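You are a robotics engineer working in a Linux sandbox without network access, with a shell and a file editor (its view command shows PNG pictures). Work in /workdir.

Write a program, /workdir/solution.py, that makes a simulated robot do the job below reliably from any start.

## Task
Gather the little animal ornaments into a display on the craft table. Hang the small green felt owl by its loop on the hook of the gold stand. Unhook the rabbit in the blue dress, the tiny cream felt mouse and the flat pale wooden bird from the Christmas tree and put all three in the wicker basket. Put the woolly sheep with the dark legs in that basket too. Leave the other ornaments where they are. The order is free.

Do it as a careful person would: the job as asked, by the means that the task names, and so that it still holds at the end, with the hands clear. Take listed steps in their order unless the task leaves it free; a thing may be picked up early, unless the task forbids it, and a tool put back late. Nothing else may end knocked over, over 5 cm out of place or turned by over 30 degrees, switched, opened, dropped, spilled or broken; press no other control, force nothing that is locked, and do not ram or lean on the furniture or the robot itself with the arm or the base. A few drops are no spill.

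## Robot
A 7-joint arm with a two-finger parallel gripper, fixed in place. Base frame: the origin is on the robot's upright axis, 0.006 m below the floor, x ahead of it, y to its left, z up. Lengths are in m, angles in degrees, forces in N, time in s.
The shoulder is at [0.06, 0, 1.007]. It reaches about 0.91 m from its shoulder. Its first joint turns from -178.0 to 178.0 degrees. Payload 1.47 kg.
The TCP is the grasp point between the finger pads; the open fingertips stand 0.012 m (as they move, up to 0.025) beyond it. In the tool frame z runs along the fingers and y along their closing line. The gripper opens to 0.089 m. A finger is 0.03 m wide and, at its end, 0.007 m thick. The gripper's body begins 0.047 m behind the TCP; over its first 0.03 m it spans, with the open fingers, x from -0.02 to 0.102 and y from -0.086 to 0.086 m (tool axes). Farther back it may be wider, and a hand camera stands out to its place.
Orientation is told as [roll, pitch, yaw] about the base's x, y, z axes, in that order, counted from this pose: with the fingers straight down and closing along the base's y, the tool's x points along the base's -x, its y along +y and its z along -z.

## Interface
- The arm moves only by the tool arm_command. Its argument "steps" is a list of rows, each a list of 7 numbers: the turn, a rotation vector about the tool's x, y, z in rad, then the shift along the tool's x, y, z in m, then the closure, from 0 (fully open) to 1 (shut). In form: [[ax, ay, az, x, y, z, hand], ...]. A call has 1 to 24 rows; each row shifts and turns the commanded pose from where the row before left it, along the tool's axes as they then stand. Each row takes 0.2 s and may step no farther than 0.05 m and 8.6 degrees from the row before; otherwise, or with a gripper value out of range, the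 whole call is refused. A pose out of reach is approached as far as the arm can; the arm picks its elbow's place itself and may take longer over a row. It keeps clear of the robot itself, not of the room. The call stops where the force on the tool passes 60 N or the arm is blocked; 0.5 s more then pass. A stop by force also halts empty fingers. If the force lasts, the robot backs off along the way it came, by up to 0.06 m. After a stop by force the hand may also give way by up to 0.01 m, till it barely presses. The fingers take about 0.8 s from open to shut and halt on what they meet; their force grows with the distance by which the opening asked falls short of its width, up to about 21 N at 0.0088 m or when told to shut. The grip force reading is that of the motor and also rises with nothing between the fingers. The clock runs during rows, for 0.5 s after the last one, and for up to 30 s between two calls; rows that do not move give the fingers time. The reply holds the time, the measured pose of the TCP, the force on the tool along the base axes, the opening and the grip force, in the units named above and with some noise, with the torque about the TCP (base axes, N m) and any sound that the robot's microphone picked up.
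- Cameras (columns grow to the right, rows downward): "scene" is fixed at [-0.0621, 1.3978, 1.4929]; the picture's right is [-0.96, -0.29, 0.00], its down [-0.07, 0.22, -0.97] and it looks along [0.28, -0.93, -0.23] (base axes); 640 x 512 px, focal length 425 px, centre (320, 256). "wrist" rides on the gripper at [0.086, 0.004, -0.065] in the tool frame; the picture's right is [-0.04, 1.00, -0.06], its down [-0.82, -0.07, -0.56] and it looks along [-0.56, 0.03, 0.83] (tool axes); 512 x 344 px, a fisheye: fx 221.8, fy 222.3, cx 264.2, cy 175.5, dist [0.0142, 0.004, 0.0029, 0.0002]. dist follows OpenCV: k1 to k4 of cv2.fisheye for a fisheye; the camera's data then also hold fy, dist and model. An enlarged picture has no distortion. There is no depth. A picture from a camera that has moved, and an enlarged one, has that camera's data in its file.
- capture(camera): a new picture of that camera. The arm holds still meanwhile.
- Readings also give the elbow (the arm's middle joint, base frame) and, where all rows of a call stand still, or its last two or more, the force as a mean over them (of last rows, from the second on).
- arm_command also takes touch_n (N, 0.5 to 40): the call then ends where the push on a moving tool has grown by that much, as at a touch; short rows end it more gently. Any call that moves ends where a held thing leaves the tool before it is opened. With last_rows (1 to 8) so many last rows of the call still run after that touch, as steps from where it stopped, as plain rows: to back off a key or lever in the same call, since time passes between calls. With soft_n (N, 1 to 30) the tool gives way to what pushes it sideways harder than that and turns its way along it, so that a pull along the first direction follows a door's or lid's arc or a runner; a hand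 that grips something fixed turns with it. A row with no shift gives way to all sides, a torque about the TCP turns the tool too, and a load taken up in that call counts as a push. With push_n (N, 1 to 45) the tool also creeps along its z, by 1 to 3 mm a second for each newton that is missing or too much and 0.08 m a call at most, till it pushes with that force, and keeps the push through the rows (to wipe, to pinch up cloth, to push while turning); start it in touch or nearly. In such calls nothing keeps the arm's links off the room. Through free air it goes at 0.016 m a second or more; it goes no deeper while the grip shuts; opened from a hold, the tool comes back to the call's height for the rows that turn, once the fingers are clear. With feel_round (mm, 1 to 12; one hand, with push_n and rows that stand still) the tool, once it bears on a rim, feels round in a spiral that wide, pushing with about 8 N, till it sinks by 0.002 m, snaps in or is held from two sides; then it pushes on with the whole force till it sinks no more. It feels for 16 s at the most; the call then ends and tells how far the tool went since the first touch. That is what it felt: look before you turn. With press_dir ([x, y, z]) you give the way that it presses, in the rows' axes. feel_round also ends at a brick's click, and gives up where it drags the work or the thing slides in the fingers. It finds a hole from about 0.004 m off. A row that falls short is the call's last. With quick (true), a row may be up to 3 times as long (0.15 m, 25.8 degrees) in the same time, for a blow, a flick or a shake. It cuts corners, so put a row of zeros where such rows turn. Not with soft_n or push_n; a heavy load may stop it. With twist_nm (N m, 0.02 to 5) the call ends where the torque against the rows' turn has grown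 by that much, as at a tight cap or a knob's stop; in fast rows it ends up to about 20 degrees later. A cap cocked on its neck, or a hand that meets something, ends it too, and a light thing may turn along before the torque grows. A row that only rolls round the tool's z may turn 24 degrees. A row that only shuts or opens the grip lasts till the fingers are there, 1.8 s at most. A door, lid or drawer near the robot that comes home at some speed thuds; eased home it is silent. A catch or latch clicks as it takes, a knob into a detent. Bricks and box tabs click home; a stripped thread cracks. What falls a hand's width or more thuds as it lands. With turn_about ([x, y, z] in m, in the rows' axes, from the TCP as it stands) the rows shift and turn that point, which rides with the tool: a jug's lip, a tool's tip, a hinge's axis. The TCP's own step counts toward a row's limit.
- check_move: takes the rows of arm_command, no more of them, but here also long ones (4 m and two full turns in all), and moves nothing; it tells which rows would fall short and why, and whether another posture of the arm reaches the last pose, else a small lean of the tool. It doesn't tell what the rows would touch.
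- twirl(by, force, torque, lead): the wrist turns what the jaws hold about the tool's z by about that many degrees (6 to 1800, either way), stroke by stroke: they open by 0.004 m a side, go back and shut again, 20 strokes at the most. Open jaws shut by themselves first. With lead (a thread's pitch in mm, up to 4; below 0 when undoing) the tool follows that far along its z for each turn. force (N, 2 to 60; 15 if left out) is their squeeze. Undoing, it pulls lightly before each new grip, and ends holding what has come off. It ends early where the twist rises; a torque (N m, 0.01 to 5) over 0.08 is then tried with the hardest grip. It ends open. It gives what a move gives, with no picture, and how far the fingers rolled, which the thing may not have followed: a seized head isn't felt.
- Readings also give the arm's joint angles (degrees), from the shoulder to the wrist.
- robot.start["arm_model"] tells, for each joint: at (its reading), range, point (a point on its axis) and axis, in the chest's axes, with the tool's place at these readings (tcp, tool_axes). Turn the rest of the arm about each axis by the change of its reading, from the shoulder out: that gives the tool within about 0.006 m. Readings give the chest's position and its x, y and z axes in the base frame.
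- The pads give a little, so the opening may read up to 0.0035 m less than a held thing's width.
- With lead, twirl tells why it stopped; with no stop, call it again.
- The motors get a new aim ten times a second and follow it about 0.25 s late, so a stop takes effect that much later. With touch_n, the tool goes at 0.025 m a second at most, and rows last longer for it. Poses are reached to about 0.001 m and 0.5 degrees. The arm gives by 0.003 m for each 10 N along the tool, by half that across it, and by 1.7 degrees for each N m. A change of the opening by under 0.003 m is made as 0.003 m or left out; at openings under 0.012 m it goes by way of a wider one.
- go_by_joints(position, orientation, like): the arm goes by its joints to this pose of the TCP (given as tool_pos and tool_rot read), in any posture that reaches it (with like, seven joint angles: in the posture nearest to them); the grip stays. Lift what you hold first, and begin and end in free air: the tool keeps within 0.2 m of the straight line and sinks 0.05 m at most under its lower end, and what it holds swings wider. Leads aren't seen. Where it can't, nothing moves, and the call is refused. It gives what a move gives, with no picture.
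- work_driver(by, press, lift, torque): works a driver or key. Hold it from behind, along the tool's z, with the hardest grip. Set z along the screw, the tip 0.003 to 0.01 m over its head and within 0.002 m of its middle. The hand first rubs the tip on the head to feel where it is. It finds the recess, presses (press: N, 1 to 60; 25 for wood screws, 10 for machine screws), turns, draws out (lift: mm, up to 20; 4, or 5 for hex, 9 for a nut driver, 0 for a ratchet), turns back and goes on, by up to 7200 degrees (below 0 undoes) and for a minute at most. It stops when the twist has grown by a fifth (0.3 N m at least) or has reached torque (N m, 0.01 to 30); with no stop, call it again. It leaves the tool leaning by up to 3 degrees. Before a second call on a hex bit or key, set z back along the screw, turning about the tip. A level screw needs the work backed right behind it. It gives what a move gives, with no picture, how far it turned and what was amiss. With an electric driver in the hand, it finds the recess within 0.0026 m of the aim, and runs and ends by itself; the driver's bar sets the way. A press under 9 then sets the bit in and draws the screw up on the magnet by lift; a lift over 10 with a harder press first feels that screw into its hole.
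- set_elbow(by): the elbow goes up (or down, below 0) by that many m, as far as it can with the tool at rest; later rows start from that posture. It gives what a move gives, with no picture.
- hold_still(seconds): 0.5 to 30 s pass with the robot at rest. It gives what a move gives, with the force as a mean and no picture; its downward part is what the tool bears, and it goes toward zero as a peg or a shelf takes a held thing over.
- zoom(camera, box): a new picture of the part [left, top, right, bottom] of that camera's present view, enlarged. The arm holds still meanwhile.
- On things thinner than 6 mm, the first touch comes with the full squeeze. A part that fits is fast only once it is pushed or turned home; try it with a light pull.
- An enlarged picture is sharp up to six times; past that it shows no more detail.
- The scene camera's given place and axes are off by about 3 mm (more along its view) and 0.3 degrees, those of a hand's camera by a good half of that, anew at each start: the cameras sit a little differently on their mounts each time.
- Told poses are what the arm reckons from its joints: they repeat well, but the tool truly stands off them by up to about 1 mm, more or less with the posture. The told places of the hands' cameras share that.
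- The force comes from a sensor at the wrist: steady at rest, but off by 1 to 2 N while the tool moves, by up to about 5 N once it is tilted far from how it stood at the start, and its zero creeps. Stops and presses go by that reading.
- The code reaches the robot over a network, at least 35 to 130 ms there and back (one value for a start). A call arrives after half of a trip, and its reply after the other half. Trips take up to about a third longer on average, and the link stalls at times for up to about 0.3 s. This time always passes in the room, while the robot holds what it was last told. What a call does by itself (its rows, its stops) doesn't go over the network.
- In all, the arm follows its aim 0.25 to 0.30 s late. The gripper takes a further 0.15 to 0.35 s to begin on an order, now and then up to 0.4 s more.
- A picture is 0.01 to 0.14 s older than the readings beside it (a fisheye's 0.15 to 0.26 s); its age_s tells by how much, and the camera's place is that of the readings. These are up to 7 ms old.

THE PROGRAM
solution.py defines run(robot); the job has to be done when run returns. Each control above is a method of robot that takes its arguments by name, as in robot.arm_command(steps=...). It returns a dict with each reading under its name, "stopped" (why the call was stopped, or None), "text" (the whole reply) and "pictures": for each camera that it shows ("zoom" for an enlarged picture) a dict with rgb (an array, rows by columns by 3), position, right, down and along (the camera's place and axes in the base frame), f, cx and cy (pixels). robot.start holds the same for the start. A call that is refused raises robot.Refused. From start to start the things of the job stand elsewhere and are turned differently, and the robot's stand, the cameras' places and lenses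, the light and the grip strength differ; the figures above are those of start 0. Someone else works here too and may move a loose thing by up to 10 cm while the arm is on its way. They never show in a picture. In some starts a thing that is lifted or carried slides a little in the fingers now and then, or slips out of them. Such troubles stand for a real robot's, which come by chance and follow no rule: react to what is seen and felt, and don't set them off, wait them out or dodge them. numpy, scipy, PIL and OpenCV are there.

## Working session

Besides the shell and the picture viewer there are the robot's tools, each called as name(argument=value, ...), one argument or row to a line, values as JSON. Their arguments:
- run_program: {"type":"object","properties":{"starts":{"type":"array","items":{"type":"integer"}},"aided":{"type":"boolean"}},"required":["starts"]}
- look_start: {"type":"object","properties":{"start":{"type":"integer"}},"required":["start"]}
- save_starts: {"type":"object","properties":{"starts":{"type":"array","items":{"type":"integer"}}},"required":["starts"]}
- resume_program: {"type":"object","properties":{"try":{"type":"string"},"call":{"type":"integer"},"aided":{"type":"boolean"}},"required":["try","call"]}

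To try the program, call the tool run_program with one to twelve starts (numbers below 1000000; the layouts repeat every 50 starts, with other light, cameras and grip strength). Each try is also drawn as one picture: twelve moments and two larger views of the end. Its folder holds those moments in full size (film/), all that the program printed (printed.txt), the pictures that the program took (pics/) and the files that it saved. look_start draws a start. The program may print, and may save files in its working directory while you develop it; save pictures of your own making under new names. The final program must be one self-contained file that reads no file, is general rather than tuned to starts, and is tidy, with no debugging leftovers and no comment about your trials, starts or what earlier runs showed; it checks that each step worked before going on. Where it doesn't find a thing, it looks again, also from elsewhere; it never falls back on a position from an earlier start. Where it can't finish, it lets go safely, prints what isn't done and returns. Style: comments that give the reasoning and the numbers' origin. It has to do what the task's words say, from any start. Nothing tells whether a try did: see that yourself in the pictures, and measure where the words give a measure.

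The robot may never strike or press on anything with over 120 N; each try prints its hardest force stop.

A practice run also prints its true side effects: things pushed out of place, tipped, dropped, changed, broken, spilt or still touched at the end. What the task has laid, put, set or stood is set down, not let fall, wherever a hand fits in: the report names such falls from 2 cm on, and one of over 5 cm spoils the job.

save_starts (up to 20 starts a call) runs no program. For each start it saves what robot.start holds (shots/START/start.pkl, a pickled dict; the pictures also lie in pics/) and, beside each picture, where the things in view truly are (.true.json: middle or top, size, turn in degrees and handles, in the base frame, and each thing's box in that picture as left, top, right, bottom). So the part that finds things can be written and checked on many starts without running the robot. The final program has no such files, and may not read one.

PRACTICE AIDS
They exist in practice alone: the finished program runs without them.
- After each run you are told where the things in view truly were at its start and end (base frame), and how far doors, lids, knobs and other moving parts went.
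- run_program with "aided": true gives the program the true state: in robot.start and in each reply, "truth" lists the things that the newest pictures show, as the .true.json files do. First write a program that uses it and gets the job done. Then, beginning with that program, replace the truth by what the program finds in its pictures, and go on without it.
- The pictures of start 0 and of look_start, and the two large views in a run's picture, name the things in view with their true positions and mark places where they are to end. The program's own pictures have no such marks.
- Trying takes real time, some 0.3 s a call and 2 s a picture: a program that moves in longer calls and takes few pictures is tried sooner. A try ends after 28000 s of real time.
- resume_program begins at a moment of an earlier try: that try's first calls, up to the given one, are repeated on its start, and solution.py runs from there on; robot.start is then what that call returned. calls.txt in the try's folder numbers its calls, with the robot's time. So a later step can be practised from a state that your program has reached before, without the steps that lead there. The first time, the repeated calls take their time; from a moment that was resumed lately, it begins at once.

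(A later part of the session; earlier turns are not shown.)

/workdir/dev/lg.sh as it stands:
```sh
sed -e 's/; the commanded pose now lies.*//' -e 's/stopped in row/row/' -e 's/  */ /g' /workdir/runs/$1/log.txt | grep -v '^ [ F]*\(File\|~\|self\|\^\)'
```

```bash
cd /workdir; for s in 105 102 112; do sh dev/lg.sh 031_start$s | grep  "lay_in_basket:\(109[7]\|1107\)\|basket/1" | sed 's/ origin=.*//' | awk '/FIT/{if(!p)print;p=1;next}{p=0;print}' | sed 's/\] \[[-0-9 ]*\] \[/] [/' | cut -c1-110 | awk '/:1107/{n++; if(n%3)next}{print}'; echo; done
```

```text
 FIT Lying basket/1 likeness=0.67 middle=[0.489 0.37 0.847] yaw=276.46
37 lay_in_basket:1097 t70 [0.5 0.361 0.802] [ 0.7 -0.6 0.2] 0.0 22.6 row 22: TOUCH
40 lay_in_basket:1107 t75 [0.501 0.362 0.802] [ 0.9 -0.6 -0.2] 0.0607 0.1
 FIT Lying basket/1 likeness=0.7 middle=[0.491 0.351 0.854] yaw=276.87
75 lay_in_basket:1097 t140 [0.5 0.363 0.81 ] [ 0.5 -0.4 -0.1] 0.0304 22.6 row 21: TOUCH
78 lay_in_basket:1107 t145 [0.5 0.363 0.81 ] [ 0.4 -0.3 -0.1] 0.0607 0.1
 FIT Lying basket/1 likeness=0.69 middle=[0.491 0.352 0.854] yaw=277.42
137 lay_in_basket:1097 t229 [0.494 0.32 0.803] [ 0.6 -0.5 0.8] 0.0119 28.2 row 22: TOUCH
140 lay_in_basket:1107 t234 [0.494 0.319 0.803] [ 0.8 -0.1 -0.3] 0.0287 0.0
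 FIT Lying basket/1 likeness=0.7 middle=[0.491 0.353 0.854] yaw=277.25
185 lay_in_basket:1097 t316 [0.496 0.29 0.811] [-0.3 0.2 0.6] 0.005 26.1 row 20: TOUCH
188 lay_in_basket:1107 t320 [0.496 0.29 0.811] [0. 0.4 0. ] 0.0208 0.0
 FIT Lying basket/1 likeness=0.69 middle=[0.493 0.354 0.854] yaw=97.59
233 lay_in_basket:1097 t397 [0.49 0.351 0.847] [-0.1 0.5 -0.7] 0.0112 28.1 row 13: TOUCH
 FIT Lying basket/1 likeness=0.72 middle=[0.49 0.35 0.854] yaw=274.88
240 lay_in_basket:1097 t412 [0.491 0.35 0.842] [ 0. 0.3 -0.3] 0.0112 27.5 row 14: TOUCH
 FIT Lying basket/1 likeness=0.71 middle=[0.491 0.35 0.854] yaw=95.24
247 lay_in_basket:1097 t426 [0.505 0.402 0.821] [ 0.5 0. -0.6] 0.0112 27.8 row 19: TOUCH
250 lay_in_basket:1107 t431 [0.505 0.402 0.821] [ 0.4 -0.1 -0.5] 0.0409 0.1
 FIT Lying basket/1 likeness=0.63 middle=[0.494 0.35 0.854] yaw=275.54

 FIT Lying basket/1 likeness=0.79 middle=[0.161 0.466 0.851] yaw=169.97
36 lay_in_basket:1097 t66 [0.173 0.475 0.812] [-0.7 0.1 0.2] 0.03 22.9 row 21: TOUCH
39 lay_in_basket:1107 t72 [0.173 0.474 0.812] [-0.6 0.1 0.2] 0.0603 0.0
 FIT Lying basket/1 likeness=0.8 middle=[0.162 0.465 0.856] yaw=169.45
98 lay_in_basket:1097 t153 [0.193 0.458 0.805] [-0.1 -0.5 1.2] 0.0123 27.8 row 22: TOUCH
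101 lay_in_basket:1107 t158 [0.193 0.458 0.805] [-0.5 -0.1 0.2] 0.0288 0.1
 FIT Lying basket/1 likeness=0.79 middle=[0.16 0.467 0.856] yaw=170.17
146 lay_in_basket:1097 t238 [0.1 0.48 0.819] [-0.1 -0.9 0.1] 0.0048 26.4 row 18: TOUCH
149 lay_in_basket:1107 t242 [0.1 0.48 0.819] [-0.3 -0.3 -0.4] 0.0207 0.1
 FIT Lying basket/1 likeness=0.79 middle=[0.161 0.468 0.856] yaw=168.88
194 lay_in_basket:1097 t314 [0.159 0.468 0.862] [ 0. -0.3 0.3] 0.0105 27.9 row 10: TOUCH
 FIT Lying basket/1 likeness=0.76 middle=[0.16 0.468 0.856] yaw=168.07
201 lay_in_basket:1097 t331 [0.161 0.467 0.822] [-0.4 -0.6 -0.2] 0.0105 27.8 row 18: TOUCH
204 lay_in_basket:1107 t336 [0.161 0.467 0.822] [-0.4 -0.9 0.5] 0.0411 0.1
 FIT Lying basket/1 likeness=0.75 middle=[0.162 0.478 0.856] yaw=168.23

 FIT Lying basket/1 likeness=0.58 middle=[0.246 0.647 0.849] yaw=501.8
36 lay_in_basket:1097 t70 [0.244 0.662 0.809] [0.1 0.4 0.1] 0.0308 22.8 row 20: TOUCH
39 lay_in_basket:1107 t75 [0.244 0.663 0.81 ] [0.1 0.4 0.4] 0.0612 0.0
 FIT Lying basket/1 likeness=0.57 middle=[0.247 0.644 0.851] yaw=144.06
98 lay_in_basket:1097 t159 [0.269 0.626 0.799] [-0.1 -0.5 0.4] 0.0123 25.3 row 22: TOUCH
101 lay_in_basket:1107 t164 [0.268 0.625 0.799] [ 0.7 -0.2 2.8] 0.0287 0.0
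 FIT Lying basket/1 likeness=0.55 middle=[0.239 0.651 0.851] yaw=502.3
146 lay_in_basket:1097 t251 [0.289 0.607 0.818] [-0.2 -0.2 0.7] 0.0049 23.5 row 19: TOUCH
149 lay_in_basket:1107 t256 [0.288 0.607 0.818] [0.2 0. 0.3] 0.0206 0.0
 FIT Lying basket/1 likeness=0.56 middle=[0.241 0.648 0.851] yaw=324.06
198 lay_in_basket:1097 t336 [0.243 0.648 0.843] [-0.1 0. 0.7] 0.0109 25.3 row 13: TOUCH
 FIT Lying basket/1 likeness=0.53 middle=[0.245 0.648 0.851] yaw=320.75
205 lay_in_basket:1097 t352 [0.226 0.688 0.813] [0. 0. 0.5] 0.0112 24.8 row 20: TOUCH
208 lay_in_basket:1107 t358 [0.227 0.688 0.813] [-0.1 0.2 0.5] 0.0413 0.0
 FIT Lying basket/1 likeness=0.53 middle=[0.258 0.642 0.851] yaw=140.02
```

```bash
cd /workdir; ls; ls src dev | head -100; wc -l src/*.py; cat src/a_geometry.py src/c_table.py
```

```text
build.sh
dev
dump.py
pics
runs
shots
solution.py
src
start0
dev:
data.py
ed.py
ex1.py
ex2.py
ex3.py
ex4.py
kin.py
lg.sh
lib.py
mont.py
pk.py
rect.py
src_v1
src_v2
t_close.py
t_end.py
t_false.py
t_floor.py
t_hang.py
t_hang2.py
t_hang3.py
t_hang4.py
t_hook.py
t_hook2.py
t_hue.py
t_loop.py
t_lost.py
t_lost2.py
t_moved.py
t_new.py
t_off.py
t_over.py
t_ref.py
t_sieve.py
t_sieve2.py
t_stats.py
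t_tab0.py
t_tab1.py
t_tab2.py
t_tab3.py
t_tab4.py
t_thread.py
t_tree.py
t_unhook.py
tail.py
tri1.py
tri2.py
x1.py
x2.py
x3.py
x4.py
x5.py
x6.py
x7.py
x8.py
x9.py

src:
a_geometry.py
b_tree.py
c_table.py
d_owl.py
e_arm.py
f_room.py
g_job.py
  151 src/a_geometry.py
  165 src/b_tree.py
  204 src/c_table.py
   72 src/d_owl.py
  188 src/e_arm.py
  108 src/f_room.py
  485 src/g_job.py
 1373 total
from typing import NamedTuple

import cv2
import numpy as np
from scipy.spatial import KDTree
from scipy.spatial.transform import Rotation

# ----------------------------------------------------------------------------
# Geometry
# ----------------------------------------------------------------------------

X, Y, UP = np.eye(3)
MM = 0.001


def unit(v):
    v = np.asarray(v, float)
    return v / np.linalg.norm(v, axis=-1, keepdims=True)


def level(v):
    """The horizontal part of a vector."""
    return np.asarray(v, float) * [1, 1, 0]


def heading(degrees):
    a = np.radians(degrees)
    return np.stack([np.cos(a), np.sin(a), np.zeros_like(a)], -1)


def bearing(v):
    return float(np.degrees(np.arctan2(v[1], v[0])))


def wrap(degrees, period=360):
    return (degrees + period / 2) % period - period / 2


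def turn(axis, degrees):
    """Rotation matrix about an axis; a stack of them for an array of angles."""
    return Rotation.from_rotvec(np.multiply.outer(np.radians(degrees), axis)).as_matrix()


def angle_between(R0, R1):
    return float(np.degrees(Rotation.from_matrix(R0.T @ R1).magnitude()))


def distance(a, b):
    return float(np.linalg.norm(np.subtract(a, b)))


def along_polyline(corners, spacing):
    """Evenly spread points on a polyline, and its direction at each."""
    points, directions = [], []
    for a, b in zip(corners[:-1], corners[1:]):
        n = max(1, round(distance(a, b) / spacing))
        points += [a + (b - a) * (i + 0.5) / n for i in range(n)]
        directions += [unit(b - a)] * n
    return np.array(points), np.array(directions)


def placed(points, positions, rotations):
    """Model points (m, 3) under each of n poses: (n, m, 3)."""
    return positions[:, None] + points @ np.swapaxes(rotations, -1, -2)


def grid(*axes):
    """All combinations of the given values, one a row."""
    return np.stack(np.meshgrid(*axes, indexing="ij"), -1).reshape(-1, len(axes))


def climb(score, guess, spread, rounds=10, samples=300):
    """Maximise score (rows of parameters -> values) near a guess by a shrinking random search."""
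    random = np.random.default_rng(0)
    elite = np.atleast_2d(np.asarray(guess, float))
    for shrink in np.geomspace(1, 0.05, rounds):
        parents = elite[random.integers(len(elite), size=samples)]
        tried = np.vstack([elite, parents + random.normal(size=parents.shape) * spread * shrink])
        values = score(tried)
        elite = tried[np.argsort(-values)[:8]]
    return elite[0], float(values.max())


def best_apart(points, values, spacing, count):
    """Indices of the highest values whose points keep a spacing from each other."""
    values, chosen = np.array(values, float), []
    while len(chosen) < count and np.isfinite(values).any():
        chosen.append(int(np.argmax(values)))
        values[np.linalg.norm(points - points[chosen[-1]], axis=1) < spacing] = -np.inf
    return chosen


# ----------------------------------------------------------------------------
# Pictures
# ----------------------------------------------------------------------------


def blur(image, sigma):
    return cv2.GaussianBlur(np.asarray(image, np.float32), (0, 0), sigma)


def ramp(value, low, high):
    """0 at low, 1 at high, straight between and flat beyond."""
    return np.clip((value - low) / (high - low), 0, 1)


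class View:
    """A picture with its camera's data."""

    def __init__(self, picture):
        self.rgb = np.asarray(picture["rgb"], np.float32)
        self.eye = np.array(picture["position"], float)
        self.axes = np.column_stack([picture["right"], picture["down"], picture["along"]])
        self.focal = np.array([picture["f"], picture.get("fy", picture["f"])])
        self.centre = np.array([picture["cx"], picture["cy"]])
        self.fisheye = picture["dist"] if picture.get("model") == "fisheye" else None
        self.size = np.array(self.rgb.shape[1::-1])

    def project(self, points):
        d = (points - self.eye) @ self.axes
        if self.fisheye is None:
            scale = 1 / np.maximum(d[..., 2], 1e-6)
        else:
            off_axis = np.maximum(np.hypot(d[..., 0], d[..., 1]), 1e-9)
            angle = np.arctan2(off_axis, d[..., 2])
            scale = angle * np.polyval([*self.fisheye[::-1], 1], angle**2) / off_axis
        return self.centre + self.focal * d[..., :2] * scale[..., None]

    def pixels(self, length, point):
        """About how many pixels a length spans at a point."""
        if self.fisheye is None:
            return length * self.focal[0] / max((point - self.eye) @ self.axes[:, 2], 0.01)
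        return length * self.focal[0] / distance(point, self.eye)

    def sample(self, image, points, outside=0.0):
        """The values that an image of this view has where the points show."""
        # Pixel middles lie at half steps; OpenCV takes maps of limited width, hence the folding.
        uv = (self.project(points) - 0.5).reshape(-1, 2).astype(np.float32)
        folded = np.pad(uv, ((0, -len(uv) % 1024), (0, 0))).reshape(-1, 1024, 2)
        values = cv2.remap(np.asarray(image, np.float32), folded, None, cv2.INTER_LINEAR,
                           borderValue=(outside,) * 4)
        return values.reshape(-1, *image.shape[2:])[:len(uv)].reshape(points.shape[:-1] + image.shape[2:])

    def tones(self, sigma=0.7):
        """Brightness, redness (R over G) and yellowness (G over B) as logarithms.

        Exposure and colour cast then only add constants, which drop out against a reference
        in the same picture.
        """
        r, g, b = np.moveaxis(np.log(blur(self.rgb, sigma) + 8), -1, 0)
        return np.dstack([(r + g + b) / 3, r - g, g - b])


# ----------------------------------------------------------------------------
# Seeing the things on the table
# ----------------------------------------------------------------------------


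class TableView(View):
    """A picture of the table, with its tones told against those of the wood."""

    def __init__(self, picture):
        super().__init__(picture)
        # The table top is by far the largest bright, warm surface in view. Warmth is capped, or the
        # gold foot would outshine it; the lowest rows show the hand.
        red, _, blue = np.moveaxis(blur(self.rgb, 2), -1, 0)
        warmth = np.minimum(1.3 * red - blue, 0.55 * red)
        warmth[-len(warmth) // 5:] = 0
        tones = self.tones()
        coarseness = np.log(blur(np.abs(tones[..., 0] - blur(tones[..., 0], 1.2)), 2) + 0.002)
        tones = np.dstack([tones, coarseness])
        tones -= np.median(tones[warmth > 0.7 * np.percentile(warmth, 95)], 0)
        self.gold = tones[..., 2]
        # A tint is brightness, redness, yellowness and coarseness, scaled to a like spread on bare wood.
        self.tint = tones * np.float32([0.2, 1, 1, 0.08])
        self.wood = np.abs(blur(self.tint[..., :3], 1)).max(2) < 0.07


def table_places(height, spacing):
    """A level grid over what the arm reaches ahead of it and to its sides."""
    places = grid(np.arange(-0.25, 1.05, spacing), np.arange(-1, 1, spacing), [height])
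    return places[np.abs(np.linalg.norm(places[:, :2], axis=1) - 0.66) < 0.39]


def table_height(views):
    """The height at which the wood's grain and outline agree between the views."""
    details = []
    for view in views:
        bright = cv2.erode(np.uint8(view.tint[..., 0] > -0.07), np.ones((7, 7)))
        detail = (blur(view.tint, 0.7) - blur(view.tint, 3)) * [3, 1, 1, 0]
        details.append(np.clip(detail, -0.02, 0.02) * (bright * (blur(view.wood, 15) > 0.4))[..., None])

    def agreement(height):
        seen = np.array([v.sample(d, table_places(height, 4 * MM)) for v, d in zip(views, details)])
        return (seen.sum(0)**2).sum() / ((seen**2).sum() + 1e-9)

    rough = max(np.arange(0.6, 0.95, 8 * MM), key=agreement)
    return float(max(rough + MM * np.arange(-8, 9), key=agreement))


class Pattern:
    """How a thing looks from above: patches of tint, with a margin of bare wood around them.

    Each patch is (x, y, half length, half width) in mm and a tint. `height` is that of its widest
    outline over the table; `squareness` is 2 for ellipses and more for rounded boxes.
    """

    def __init__(self, patches, height, spacing, squareness=2):
        self.height = height
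        self.hue = np.multiply(patches[0][1], [0, 1, 1, 1])  # what is left of its main tint in any shade
        self.radius = MM * min(patches[0][0][2:])
        steps = spacing * np.arange(-40, 41)
        points = grid(steps, steps, [0]) @ turn(UP, 17)  # askew, so no row runs along an edge
        tints, used = np.zeros((len(points), 4)), np.zeros(len(points), bool)
        for patch, tint in patches:
            offsets, halves = points[:, :2] - MM * np.array(patch[:2]), MM * np.array(patch[2:])
            tints[np.linalg.norm(offsets / halves, squareness, axis=1) < 1] = tint
            used |= np.linalg.norm(offsets / (halves + 3 * spacing), squareness, axis=1) < 1
        self.points, self.middle = points[used], points[tints.any(1)].mean(0)
        self.length = np.ptp(points[tints.any(1)], axis=0).max()
        # Tints far outside the pattern's own belong to the floor or the tree, and must not dominate.
        slack = 0.3 * np.ptp(tints, axis=0)
        self.lowest, self.highest = np.float32([tints.min(0) - slack, tints.max(0) + slack])
        self.slopes = np.float32(np.linalg.qr(self.points + UP)[0])
        self.tints = self.evened(np.float32(tints[used]))

    def evened(self, tints):
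        """Tints without their mean and without any steady slope, such as the edge of a shadow gives."""
        return tints - self.slopes @ (self.slopes.T @ tints)

    def likeness(self, views, positions, rotations):
        """Correlation with the pictures, 1 at best; contrasts as faint as the grain count little."""
        points, values = placed(self.points, positions, rotations), []
        for view in views:
            seen = self.evened(np.clip(view.sample(view.tint, points), self.lowest, self.highest))
            spread = np.sqrt(((seen**2).mean((1, 2)) + 0.015**2) * (self.tints**2).mean())
            values.append((seen * self.tints).mean((1, 2)) / spread)
        # The two best views count: the hand or the basket may hide a thing from the others.
        return np.sort(values, 0)[-2:].mean(0)


# Tints as measured against the wood. The animals lie with the knot at the origin and the loop along x.
GREEN_FELT, WING = (0.06, -0.13, -0.02, 0), (0.05, -0.07, -0.04, 0)
WOOL, DARK_FELT = (0.08, -0.10, -0.08, 0), (-0.07, 0, -0.15, 0)
CREAM, BLUE_FELT = (0.04, -0.09, -0.13, 0), (0.04, -0.2, -0.26, 0)
WICKER, GOLD = (-0.03, 0, 0.09, 0.09), (0, -0.05, 0.25, 0)
PATTERNS = {
    "owl": Pattern([((-33, 0, 17.5, 12), GREEN_FELT), ((-11.5, 0, 11, 13.7), GREEN_FELT),
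                    ((-31, 13.5, 13, 3), WING), ((-31, -13.5, 13, 3), WING)], 15 * MM, 2.5 * MM),
    "sheep": Pattern([((-17, 4, 16, 23), WOOL), ((-13, 25, 5, 5), WOOL), ((-11, -21, 6, 9), DARK_FELT),
                      ((-41, -6, 9, 3.5), DARK_FELT), ((-41, 16, 9, 3.5), DARK_FELT)], 15 * MM, 3 * MM),
    "mouse": Pattern([((-25, 0, 12, 7), CREAM), ((-5, 0, 7, 5.5), CREAM)], 10 * MM, 2 * MM),
    "bird": Pattern([((-20, 0, 10, 22), CREAM), ((-10, -2, 8, 10), CREAM), ((-25, -19, 5, 8), CREAM),
                     ((-17, 22, 4, 8), CREAM)], 4 * MM, 2.5 * MM),
    "rabbit": Pattern([((-84, 0, 25, 21), BLUE_FELT), ((-62, 0, 19, 16), BLUE_FELT), ((-33, 0, 10, 11), CREAM),
                       ((-12, 0, 12, 7), CREAM), ((-119, 0, 10, 9), CREAM)], 20 * MM, 4 * MM),
    "basket": Pattern([((0, 0, 134, 97), WICKER)], 88 * MM, 9 * MM, squareness=7),
    "foot": Pattern([((0, 0, 58, 58), GOLD)], 6 * MM, 6 * MM),
}


class Lying(NamedTuple):
    likeness: float
    middle: np.ndarray
    yaw: float
    origin: np.ndarray


def fit_lying(views, kind, middle, reach):
    """A thing near a guess at its middle, fitted both ways round: the likelier way first."""
    pattern = PATTERNS[kind]

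    def pose(rows):
        # The last parameter's sign tells which side is up.
        R = turn(UP, rows[:, 3]) @ turn(X, 180 * (rows[:, 4] < 0))
        return rows[:, :3] - R @ pattern.middle, R

    def score(rows):
        return pattern.likeness(views, *pose(rows))

    # Only several views can tell the height.
    rise = 4 * MM if len(views) > 1 else 0
    rows = np.append(middle, [0, 0]) + grid([0], [0], [0], np.arange(0, 360, 20), [-1, 1])
    rough, _ = climb(score, rows, [reach, reach, rise, 10, 0], rounds=4, samples=150)
    fits = []
    for yaw in rough[3], rough[3] + 180:
        sides = [climb(score, [*rough[:3], yaw, side], [reach / 2, reach / 2, rise, 5, 0], rounds=5, samples=50)
                 for side in (-1, 1)]
        best, likeness = max(sides, key=lambda side: side[1])
        fits.append(Lying(likeness, best[:3], best[3], pose(best[None])[0][0]))
    return sorted(fits, key=lambda fit: -fit.likeness)


def lying_candidates(views, kind, table, near=None):
    """The likeliest things of a kind on the table, or within a shove of a place on it; best first."""
    pattern = PATTERNS[kind]
    places = table_places(table + pattern.height, max(5 * MM, pattern.radius / 6))
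    if near is not None:
        places = places[np.linalg.norm(level(places - near), axis=1) < 0.14]
    ring = pattern.radius * heading(np.arange(0.0, 360, 30))
    inner, outer = places[:, None] + 0.6 * ring[::3], places[:, None] + ring * (1.3 + 0.02 / pattern.radius)
    # A cheap first sieve: the right hue in the middle, and wood rather than that hue around it.
    merits = []
    for view in views:
        hue = np.clip(view.tint @ pattern.hue / (pattern.hue @ pattern.hue), 0, 0.8)
        merits.append((view.sample(hue, inner).mean(1) - view.sample(hue, outer).mean(1))
                      * np.sqrt(view.sample(view.wood, outer).mean(1)))
    chosen = best_apart(places, np.sort(merits, 0)[-2:].mean(0), 0.03 + pattern.radius, 6 if near is None else 3)
    fits = [fit_lying(views, kind, places[i], 0.12 * pattern.length)[0] for i in chosen]
    return sorted(fits, key=lambda fit: -fit.likeness)


# The stand's 6 mm rod from its upturned tip down to the middle of its foot, with the hook along x.
ROD = MM * np.array([(76, 0, 306), (65.5, 0, 298), (-11, 0, 298), (-41, 0, 287), (-48, 0, 183),
                     (-35, 0, 70), (0, 0, 15)])
ROD_THICKNESS = 6 * MM


def rod_score(views, feet, yaws):
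    """The share of the stand's upper half that shows as a line yellower than what lies behind it."""
    points, directions = along_polyline(ROD[:5], 6 * MM)
    R = turn(UP, yaws)
    points, directions = placed(points, feet, R), placed(directions, 0 * feet, R)
    return np.mean([np.tanh(line_contrast(v, v.gold, points, directions, 0.7 * ROD_THICKNESS) / 0.15)
                    .clip(0).mean(1) for v in views], 0)


class Stand:
    """The gold stand, fitted near a guess at its foot."""

    def __init__(self, views, foot):
        def score(rows):
            return rod_score(views, rows[:, :3], rows[:, 3])

        steps = MM * np.arange(-16, 17, 4)
        rows = np.append(foot, 0) + grid(steps, steps, steps[3:-3], np.arange(0, 360, 5))
        best, self.score = climb(score, rows[np.argsort(-score(rows))[:8]], [3 * MM] * 3 + [3])
        self.foot, self.yaw = best[:3], best[3]
        self.out = heading(self.yaw)
        self.tip, self.bend = self.foot + ROD[:2] @ turn(UP, self.yaw).T

    def offset_in(self, view):
        """Where an enlarged view shows the stand, against where it was measured; and how clearly.

        The whole outline is matched, ends and all: seen along its hook, the stand is one straight line.
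        """
        width = view.pixels(ROD_THICKNESS, self.tip)
        corners = view.project(self.foot + ROD @ turn(UP, self.yaw).T)
        rod = cv2.polylines(np.zeros_like(view.gold), [np.int32(corners)], False, 1, round(width))
        gold = ramp(view.gold - np.median(view.gold), 0.1, 0.4)
        rod, gold = (blur(image, 0.2 * width) - blur(image, width) for image in (rod, gold))
        margin = round(4 * width)  # three times the fixed camera's usual error
        match = cv2.matchTemplate(gold, rod[margin:-margin, margin:-margin], cv2.TM_CCORR_NORMED)
        _, clarity, _, corner = cv2.minMaxLoc(match)
        return view.axes[:, :2] @ np.subtract(corner, margin) * ROD_THICKNESS / width, clarity
```

```bash
cd /workdir; cat src/g_job.py
```

```text
# ----------------------------------------------------------------------------
# The job
# ----------------------------------------------------------------------------

# The least scores at which a thing counts as found in a close look.
LYING_LIKENESS = {"sheep": 0.55, "owl": 0.55, "mouse": 0.52, "bird": 0.66, "rabbit": 0.68, "basket": 0.45,
                  "foot": 0.57}
HANGING_LIKENESS = {"mouse": 0.45, "bird": 0.74, "rabbit": 0.5}


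class Job:
    def __init__(self, robot):
        self.arm = Arm(robot)
        self.at_tree = False
        self.table = None  # its height
        self.table_end = 15.0  # the bearing of its right end; until it is seen, where to look for it
        self.table_views, self.tree_views = [], []
        self.table_surveys = self.tree_surveys = 0
        self.basket = self.foot = None
        self.tree = None  # the middle of what was pictured of it
        self.lying = {"sheep", "owl"}  # the animals that are neither on the tree nor in their places
        self.taken = np.zeros((0, 3))  # the parts of the basket's floor that they cover

    # Getting about

    def unwind(self):
        """Leave the start pose, rolling the wrist toward the middle of its range."""
        arm = self.arm
        way = -np.sign(arm.joints[6])
        arm.move(arm.position + 0.3 * (self.hub() - arm.position), arm.axes @ turn(UP, 20 * way))
        arm.move(self.hub(), arm.axes @ turn(UP, 90 * way))

    def hub(self):
        """Free air over the table's near edge, higher than the stand."""
        return polar(self.table_end + 25, 0.42, 1.22)

    def pass_gate(self):
        """Beside the tree there is room to turn the hand between level and down."""
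        self.arm.swing(polar(self.table_end, 0.36, 1.5), aim(self.table_end, 10))

    def face_tree(self, degrees):
        """With the arm folded, the fingers stay a hand's length short of the twigs."""
        self.at_tree = True
        self.arm.swing(polar(degrees, 0.31, 1.51), aim(degrees, 0))

    def to_table(self):
        arm = self.arm
        arm.back_out()
        if self.at_tree:
            self.face_tree(azimuth(arm.position))
            self.pass_gate()
            self.at_tree = False
        arm.swing(self.hub(), aim(azimuth(self.hub()), 90))
        arm.straighten()

    def to_tree(self, degrees):
        if not self.at_tree:
            self.to_table()
            self.pass_gate()
        self.face_tree(degrees)

    # Finding things on the table

    def get_bearings(self):
        """Find the gold stand, which marks the table's end toward the tree."""
        self.unwind()
        for aside in (0, 30, -30):
            self.to_table()
            self.arm.swing(self.hub(), aim(azimuth(self.hub()) + aside, 60))
            # A table's usual height is near enough for a bearing.
            foot = lying_candidates([TableView(self.arm.picture())], "foot", 0.75)[0]
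            if foot.likeness > LYING_LIKENESS["foot"]:
                self.table_end = azimuth(foot.middle) - 8
                return
        raise Trouble("the table with the stand was not seen")

    def survey_table(self):
        """Picture the table from four places, other ones each time."""
        arm = self.arm
        self.to_table()
        start = self.table_end + (0, 20, 8)[self.table_surveys % 3]
        self.table_surveys += 1
        views = []
        for degrees, radius, height in ((40, 0.47, 1.25), (30, 0.35, 1.15), (15, 0.47, 1.25), (5, 0.35, 1.15)):
            arm.swing(polar(start + degrees, radius, height), aim(start + degrees, 60))
            views.append(TableView(arm.picture()))
        self.table_views, self.table = views, self.table or table_height(views)
        self.basket, self.foot = (lying_candidates(views, kind, self.table)[0] for kind in ("basket", "foot"))

    def find(self, name, look):
        """The result of a close look; if there is none, that of another after a new survey."""
        for again in (not self.table_views, True):
            if again:
                self.survey_table()
            found = look()
            if found is not None:
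                return found
        raise Trouble(f"the {name} was not seen on the table")

    def look_at_animal(self, kind):
        """An animal on the table and its loop, each of its likeliest places seen from two sides."""
        for guess in lying_candidates(self.table_views, kind, self.table)[:2]:
            out, pictures = azimuth(guess.middle), []
            # The hand stays nearer to the robot than the stand is, unless it passes well beside it.
            limit = 0.72 if out > azimuth(self.foot.middle) + 18 else radial(self.foot.middle) - 0.15
            over = polar(out, min(radial(guess.middle), limit), self.table + 0.24)
            for aside in (0.07, -0.04):
                self.arm.place_camera(over + aside * heading(out + 90), aim(out, 72))
                pictures.append(self.arm.close_up(guess.middle, 0.12))
            views = [TableView(picture) for picture in pictures]
            middle = lying_candidates(views, kind, self.table, guess.middle)[0].middle
            fits = {other: fit_lying(views, other, middle, 4 * MM) for other in self.lying | {kind}}
            if fits[kind][0].likeness >= max(LYING_LIKENESS[kind], *(fit[0].likeness for fit in fits.values())):
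                # A body looks much the same from either end; its loop tells which is the head.
                ways = [(fit, lying_loop([LoopView(picture) for picture in pictures], fit)) for fit in fits[kind]]
                return max(ways, key=lambda way: way[0].likeness + way[1].seen.mean())
        return None

    def look_at_basket(self):
        """Measure the basket anew, and tell which parts of its floor are taken."""
        place = self.basket.middle
        for _ in range(3):
            # From straight above, the outline is the rim. The hand leans aside, out of the way.
            self.arm.place_camera(polar(azimuth(place), radial(place) + 0.03, self.table + 0.34),
                                  aim(azimuth(place), 75) @ turn(X, 30))
            view = TableView(self.arm.picture())
            basket = lying_candidates([view], "basket", self.table, place)[0]
            if basket.likeness < 0.25:
                break
            if distance(level(basket.middle), level(place)) < 0.03 and basket.likeness > LYING_LIKENESS["basket"]:
                # Its two ends look alike; keep calling the same one its front.
                self.basket = basket._replace(yaw=self.basket.yaw + wrap(basket.yaw - self.basket.yaw, 180))
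                return taken_floor(view, self.basket, self.table)
            place = basket.middle
        return None

    def look_at_stand(self):
        foot = level(self.foot.middle) + self.table * UP
        views, out, top = [], azimuth(foot), foot + ROD[1, 2] * UP
        for aside, up in ((-0.04, 0.17), (0.05, 0.22), (0.14, 0.17)):
            self.arm.place_camera(top - 0.2 * heading(out) + aside * heading(out + 90) + up * UP,
                                  aim(out - 100 * aside, 40))
            views.append(TableView(self.arm.close_up(top, 0.13)))
        stand = Stand(views, foot)
        return stand if stand.score > 0.7 else None

    # Taking and laying down

    def roll_over(self, owl):
        """Roll the owl a quarter turn under the shut fingertips, toward the open part of the table."""
        arm, across = self.arm, heading(owl.yaw + 90)
        across *= np.sign(across @ ((self.basket.middle + self.foot.middle) / 2 - owl.middle))
        place = level(owl.middle) - 6 * MM * across + self.table * UP
        axes = table_grip(place, owl.yaw + 90, True, 0, self.basket, self.foot)
        pressed = place + (hand_depth(axes, 0) + 0.015) * UP  # half as high as the owl
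        arm.grip(0)
        arm.swing(pressed + 0.1 * UP, axes)
        arm.mark_way_out()
        arm.feel(pressed, axes)
        arm.stroke(0.035 * across)
        arm.move(arm.position + 0.02 * UP, step=3 * MM)
        arm.back_out()

    def pick_up(self, kind):
        """Lift an animal off the table; give its loop in the tool's frame."""
        arm, animal = self.arm, ANIMALS[kind]
        for _ in range(4):
            arm.closure = 0.0
            thing, loop = self.find(kind, lambda: self.look_at_animal(kind))
            # Only a loop that stands on edge ends up open to the hook, which comes from the side.
            if kind != "owl" or abs(loop.axes[2, 0]) < 0.5:
                break
            self.roll_over(thing)
        else:
            raise Trouble("it stays on its side")
        opening = animal.span * MM + 0.028
        along = heading(thing.yaw)
        place = thing.middle + along * (along @ (thing.origin - thing.middle) - animal.grip * MM)
        place[2] -= PATTERNS[kind].height
        # The owl's loop has to be on the camera's side, which is up when it is hung.
        axes = table_grip(place, thing.yaw, kind != "owl", opening, self.basket, self.foot)
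        down = place + hand_depth(axes, opening) * UP
        arm.closure = 1 - opening / WIDEST
        arm.swing(down + 0.12 * UP, axes)
        last_look = fit_lying([TableView(arm.close_up(thing.middle, 0.1))], kind, thing.middle, 4 * MM)[0]
        if distance(last_look.middle, thing.middle) > 0.01 or last_look.likeness < 0.6 * thing.likeness:
            raise Trouble("it no longer lies where it was seen")
        arm.mark_way_out()
        clear = arm.feel(down + 0.05 * UP, axes)
        arm.mark_way_out()
        if not clear or arm.feel(down - 0.015 * UP) or arm.position[2] > down[2] + 0.012:
            raise Trouble("the fingers did not meet the table where it was seen")
        self.table = arm.position[2] - hand_depth(axes, opening)
        # The fingertips come forward as they shut.
        arm.move(level(arm.position) + (self.table + hand_depth(axes, 0.025) + 1.5 * MM) * UP)
        loop = loop.relative(arm.position, arm.axes)
        arm.take()
        arm.back_out()
        return loop

    def lay_in_basket(self, kind, way_round):
        """Lower the hand onto a free part of the basket's floor, and open it there."""
        arm, animal = self.arm, ANIMALS[kind]
        balls = MM * (np.array(animal.balls) + [animal.grip, 0]) * [way_round, 1]
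        opening, taken = max(animal.width * MM, arm.gap) + 0.011, self.taken
        for _ in range(3):
            place, axes = free_spot(self.basket, self.table, taken, balls, opening)
            arm.swing(place + 0.15 * UP, axes)
            arm.mark_way_out()
            if arm.feel(place + BASKET_RIM * UP, axes):
                arm.mark_way_out()
                arm.feel(place - 6 * MM * UP)
            # It may come to rest on the other animals; a touch any higher is the wall or the rim.
            if arm.position[2] < place[2] + 0.04:
                break
            origin, R = basket_frame(self.basket, self.table)
            taken = np.vstack([taken, [(place - origin) @ R] * 50])
            arm.back_out()
            self.find("basket", self.look_at_basket)
        else:
            raise Trouble("the hand could not get down into the basket")
        arm.let_go(opening)
        arm.back_out()
        arm.grip(0)
        if arm.gap > THINNEST:
            raise Trouble("it clings to the fingers")
        arm.closure = 0.0

    def check_basket(self):
        """Make sure that something lies in the basket that was not there before."""
        now = self.find("basket", self.look_at_basket)
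        new = [point for point in now if not (np.linalg.norm(self.taken - point, axis=1) < 8 * MM).any()]
        print("taken", len(self.taken), len(now), len(new))
        if len(new) < 8:  # a third of what the mouse covers
            raise Trouble("it was not seen in the basket")
        self.taken = now

    def set_down(self):
        """Open the hand on a bare part of the table, for whatever may still be in it."""
        arm = self.arm
        arm.swing(self.hub(), aim(azimuth(self.hub()), 60))
        place = bare_spot(TableView(arm.picture()), self.table, self.foot)
        arm.swing(place + 0.17 * UP, table_grip(place, azimuth(place) + 90, True, 0.06, self.basket, self.foot))
        arm.mark_way_out()
        arm.feel(place)
        arm.let_go(0.06)
        self.to_table()

    # The tree

    def survey_tree(self):
        """Picture the tree's near side from four places, other ones each time."""
        arm, degrees = self.arm, self.table_end - 55
        for _ in range(3):
            self.to_tree(degrees)
            seen = foliage_bearing(View(arm.picture()))
            degrees = degrees - 20 if seen is None else seen
        up = (0, -0.04, 0.03)[self.tree_surveys % 3]
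        self.tree_surveys += 1
        views = []
        for aside, height in ((0.0, 1.54), (-0.06, 1.48), (-0.12, 1.56), (-0.17, 1.5)):
            arm.swing(polar(degrees, 0.29, height + up) + aside * heading(degrees + 90),
                      aim(degrees - 150 * aside - 8, 0))
            views.append(TreeView(arm.picture([140, 0, 390, 250])))
        self.tree_views, self.tree = views, polar(degrees - 5, 0.56, 1.52)

    def find_hanging(self, kind):
        """An ornament on the tree, each of its likeliest places seen from three sides."""
        arm, depth = self.arm, -outline_samples(kind)[0][:, 1].min()
        for again in (not self.tree_views, True):
            if again:
                self.survey_tree()
            for guess in hanging_candidates(self.tree_views, kind, self.tree)[:2]:
                if guess.body < 0.8 * HANGING_LIKENESS[kind]:
                    continue
                out, views = azimuth(guess.knot), []
                self.to_tree(out)
                for aside, up in ((0.04, 0.0), (-0.03, 0.06), (-0.1, 0.0)):
                    arm.place_camera(guess.knot - 0.18 * heading(out) + aside * heading(out + 90) + up * UP,
                                     aim(out - 120 * aside, 0))
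                    views.append(TreeView(arm.close_up(guess.knot + (0.005 - 0.45 * depth) * UP, 0.045 + 0.45 * depth)))
                thing = Hanging(views, kind, guess.knot, 8 * MM)
                if thing.body > HANGING_LIKENESS[kind] and thing.loop > 0.25:
                    return thing
        return None

    def unhook(self, thing):
        """Take an ornament by its body and draw its loop off over the twig's end."""
        arm, animal, out = self.arm, ANIMALS[thing.kind], azimuth(thing.knot)
        inward = out + wrap(thing.loop_yaw - out, 180)
        # Along the twig the way is clear of other twigs; the wrist follows that as far as it can.
        yaw = np.clip(inward, out - 40, out + 40)
        if thing.kind == "bird":
            yaw += 0.4 * wrap(thing.plate_yaw + 90 - yaw, 180)  # it turns on its twig for the rest
        place = thing.knot - animal.grip * MM * UP - 8 * MM * heading(yaw)
        # Lifted so far, the loop has the twig at its widest part.
        lift = 13 * MM * UP
        axes = within_reach(place + lift, aim(yaw, 0), pivot=heading(yaw - 90))
        opening = {"mouse": 0.045, "bird": 0.055, "rabbit": 0.055}[thing.kind]
        arm.closure = 1 - opening / WIDEST
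        arm.move(place - 0.09 * heading(yaw), axes)
        arm.mark_way_out()
        arm.wait(0.5)
        at_rest = arm.force
        if not arm.feel(place) and distance(arm.position, place) > 5 * MM:
            raise Trouble("the hand met a twig")
        try:
            arm.take()
            arm.move(place + lift, step=4 * MM)
            if not self.draw(place + lift, -heading(inward), at_rest):
                arm.feel(place + lift)
                raise Trouble("its loop did not come off the twig")
        except Trouble:
            arm.let_go(opening)
            raise
        arm.way_out.clear()

    def draw(self, start, along, at_rest):
        """Follow a twig outward in short steps, steering away from any rub. False if the way stays barred."""
        arm, goal = self.arm, start
        for _ in range(35):
            push = arm.force - at_rest
            aside = push - (push @ along) * along
            if np.linalg.norm(aside) > 1.2:  # N, four times the noise at rest
                goal, along = goal + 2.5 * MM * unit(aside), unit(along + 0.08 * unit(aside))
            if np.linalg.norm(push) < TOUCH:
                goal = goal + 6 * MM * along
            arm.move(goal, step=4 * MM)
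            # The twigs end within 6 cm of the loops.
            if distance(goal, start) > 0.085 and distance(arm.force, at_rest) < 2:
                return True
        return False

    # The owl

    def hang_owl(self):
        """Pick the owl up, thread its loop over the hook, and let it hang."""
        arm = self.arm
        stand = self.find("stand", self.look_at_stand)
        out, seat = azimuth(stand.tip), stand.bend - 0.012 * stand.out

        # The hand's camera sees the loop edge on. The fixed one sees its face, but sits less true
        # on its mount, so it is aligned on the stand first.
        backdrop = TableView(arm.close_up(stand.tip, 0.08, "scene"))
        offset, clarity = stand.offset_in(backdrop)
        print("scene", offset, clarity)

        def views(middle):
            wrist = LoopView(arm.close_up(middle, 0.045))
            if clarity < 0.5:
                return [wrist]
            scene = LoopView(arm.close_up(stand.tip, 0.08, "scene"), backdrop)
            scene.eye -= offset
            return [wrist, scene]

        def measured():
            guess = loop.centred().moved(arm.position, arm.axes)
            fit = fit_loop(views(guess.knot + guess.axes @ LOOP_MIDDLE), guess.knot, guess.axes, (3, 15, 15),
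                           tilts=np.arange(-36, 37, 12))
            if fit.seen.max() < 0.4:
                raise Trouble("the loop was not seen in the hand")
            return fit.relative(arm.position, arm.axes)

        def holding(point):
            """The tool pose that squares the loop to the hook, with its middle at a point."""
            rows = grid(np.arange(-35, 36), np.arange(-20, 21))
            R = aim(out + rows[:, 0], rows[:, 1])
            square = np.abs(R @ loop.axes[:, 0] @ stand.out) + R @ loop.axes[:, 2] @ UP
            R = R[np.argmax(square + 0.3 * R[:, :, 2] @ heading(out))]
            return point - R @ (loop.knot + loop.axes @ LOOP_MIDDLE), R

        loop = self.pick_up("owl").centred()
        if loop.axes[0, 2] < 0.8:
            raise Trouble("it could not be taken in a way that lets it be hung")
        place, axes = holding(stand.tip + 0.025 * stand.out)
        # The wrist bends over from down to level only while it stays in the arm's plane.
        arm.swing(polar(out, radial(place) - 0.2, self.table + 0.16), aim(out, 80))
        arm.straighten()
        arm.mark_way_out()
        arm.swing(polar(out, radial(place) - 0.15, place[2]), aim(out, 0))
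        arm.mark_way_out()
        arm.move(place - 0.08 * axes[:, 2], axes)
        arm.mark_way_out()
        if not arm.feel(place):
            raise Trouble("the hand met something on its way to the hook")

        for _ in range(3):
            loop = measured()
            for point in stand.tip + 0.02 * stand.out, stand.tip + 0.004 * stand.out, stand.bend + 2 * MM * UP, seat:
                arm.mark_way_out()
                if not arm.feel(*holding(point)):
                    break
            else:
                loop = measured()
                now = loop.moved(arm.position, arm.axes)
                miss = now.axes.T @ (seat - now.knot) - LOOP_MIDDLE
                shift, match = stand.offset_in(TableView(arm.close_up(seat, 0.045)))
                print("threaded", miss, shift, match)
                if match < 0.4 or np.linalg.norm(shift) > 0.01:
                    raise Trouble("the hook is no longer where it was seen")
                if np.linalg.norm(miss[1:]) < 0.01:
                    break
            arm.back_out(keep=3)
        else:
            raise Trouble("the loop did not go over the hook")

        arm.feel(arm.position + seat - now.knot - 26 * MM * now.axes[:, 2])
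        del arm.way_out[2:]
        arm.let_go(0.055)
        arm.move(arm.position - 0.1 * arm.axes[:, 2], step=0.012)
        hanging = fit_loop(views(seat - 0.012 * UP), seat - 0.03 * UP, turn(UP, stand.yaw), (15, 4.5, 4.5),
                           rolls=np.arange(-60, 61, 15))
        if hanging.seen.mean() < 0.35:
            raise Trouble("it was not seen on the hook after letting go")

    # The whole

    def put_in_basket(self, kind):
        """Bring an animal to the basket from wherever it is now."""
        thing = None if kind in self.lying else self.find_hanging(kind)
        if thing:
            self.unhook(thing)
            self.lying.add(kind)
        if self.at_tree:
            self.to_table()
        way_round = 1
        try:
            self.find("basket", self.look_at_basket)
            if not thing:
                way_round = np.sign(self.pick_up(kind).axes[0, 2])
            self.lay_in_basket(kind, way_round)
        except Slipped as slip:
            # What has left the pads may still hang in the fingers' links, so they open in the basket.
            print(f"The {kind}: {slip}.")
            self.arm.back_out()
            self.lay_in_basket(kind, way_round)
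        self.check_basket()

    def recover(self):
        """Get back to the hub with open fingers."""
        for _ in range(3):
            try:
                self.to_table()
                if self.arm.closure == 1:
                    self.set_down()
                return
            except Trouble as trouble:
                print(f"On the way back: {trouble}.")
        raise Trouble("the arm could not get back over the table")

    def attempt(self, kind):
        """Bring one animal to its place, beginning anew with fresh pictures after any trouble."""
        for _ in range(5):
            try:
                if kind == "owl":
                    self.hang_owl()
                else:
                    self.put_in_basket(kind)
                self.lying.discard(kind)
                return True
            except Trouble as trouble:
                print(f"The {kind}: {trouble}.")
            self.recover()
            self.table_views = []
            if self.arm.hard_stops > 2:
                raise Trouble("the arm keeps meeting things that were not seen")
        return False


def run(robot):
    undone = list(ANIMALS)
    try:
        job = Job(robot)
        job.get_bearings()
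        job.survey_table()
        # The owl comes last, so that nothing shakes the stand once it hangs.
        for kind in ANIMALS:
            if job.attempt(kind):
                undone.remove(kind)
        job.recover()
    except Trouble as trouble:
        print(f"Stopped: {trouble}.")
    print(f"Not done: the {', the '.join(undone)}." if undone else "All five animals are in their places.")
```

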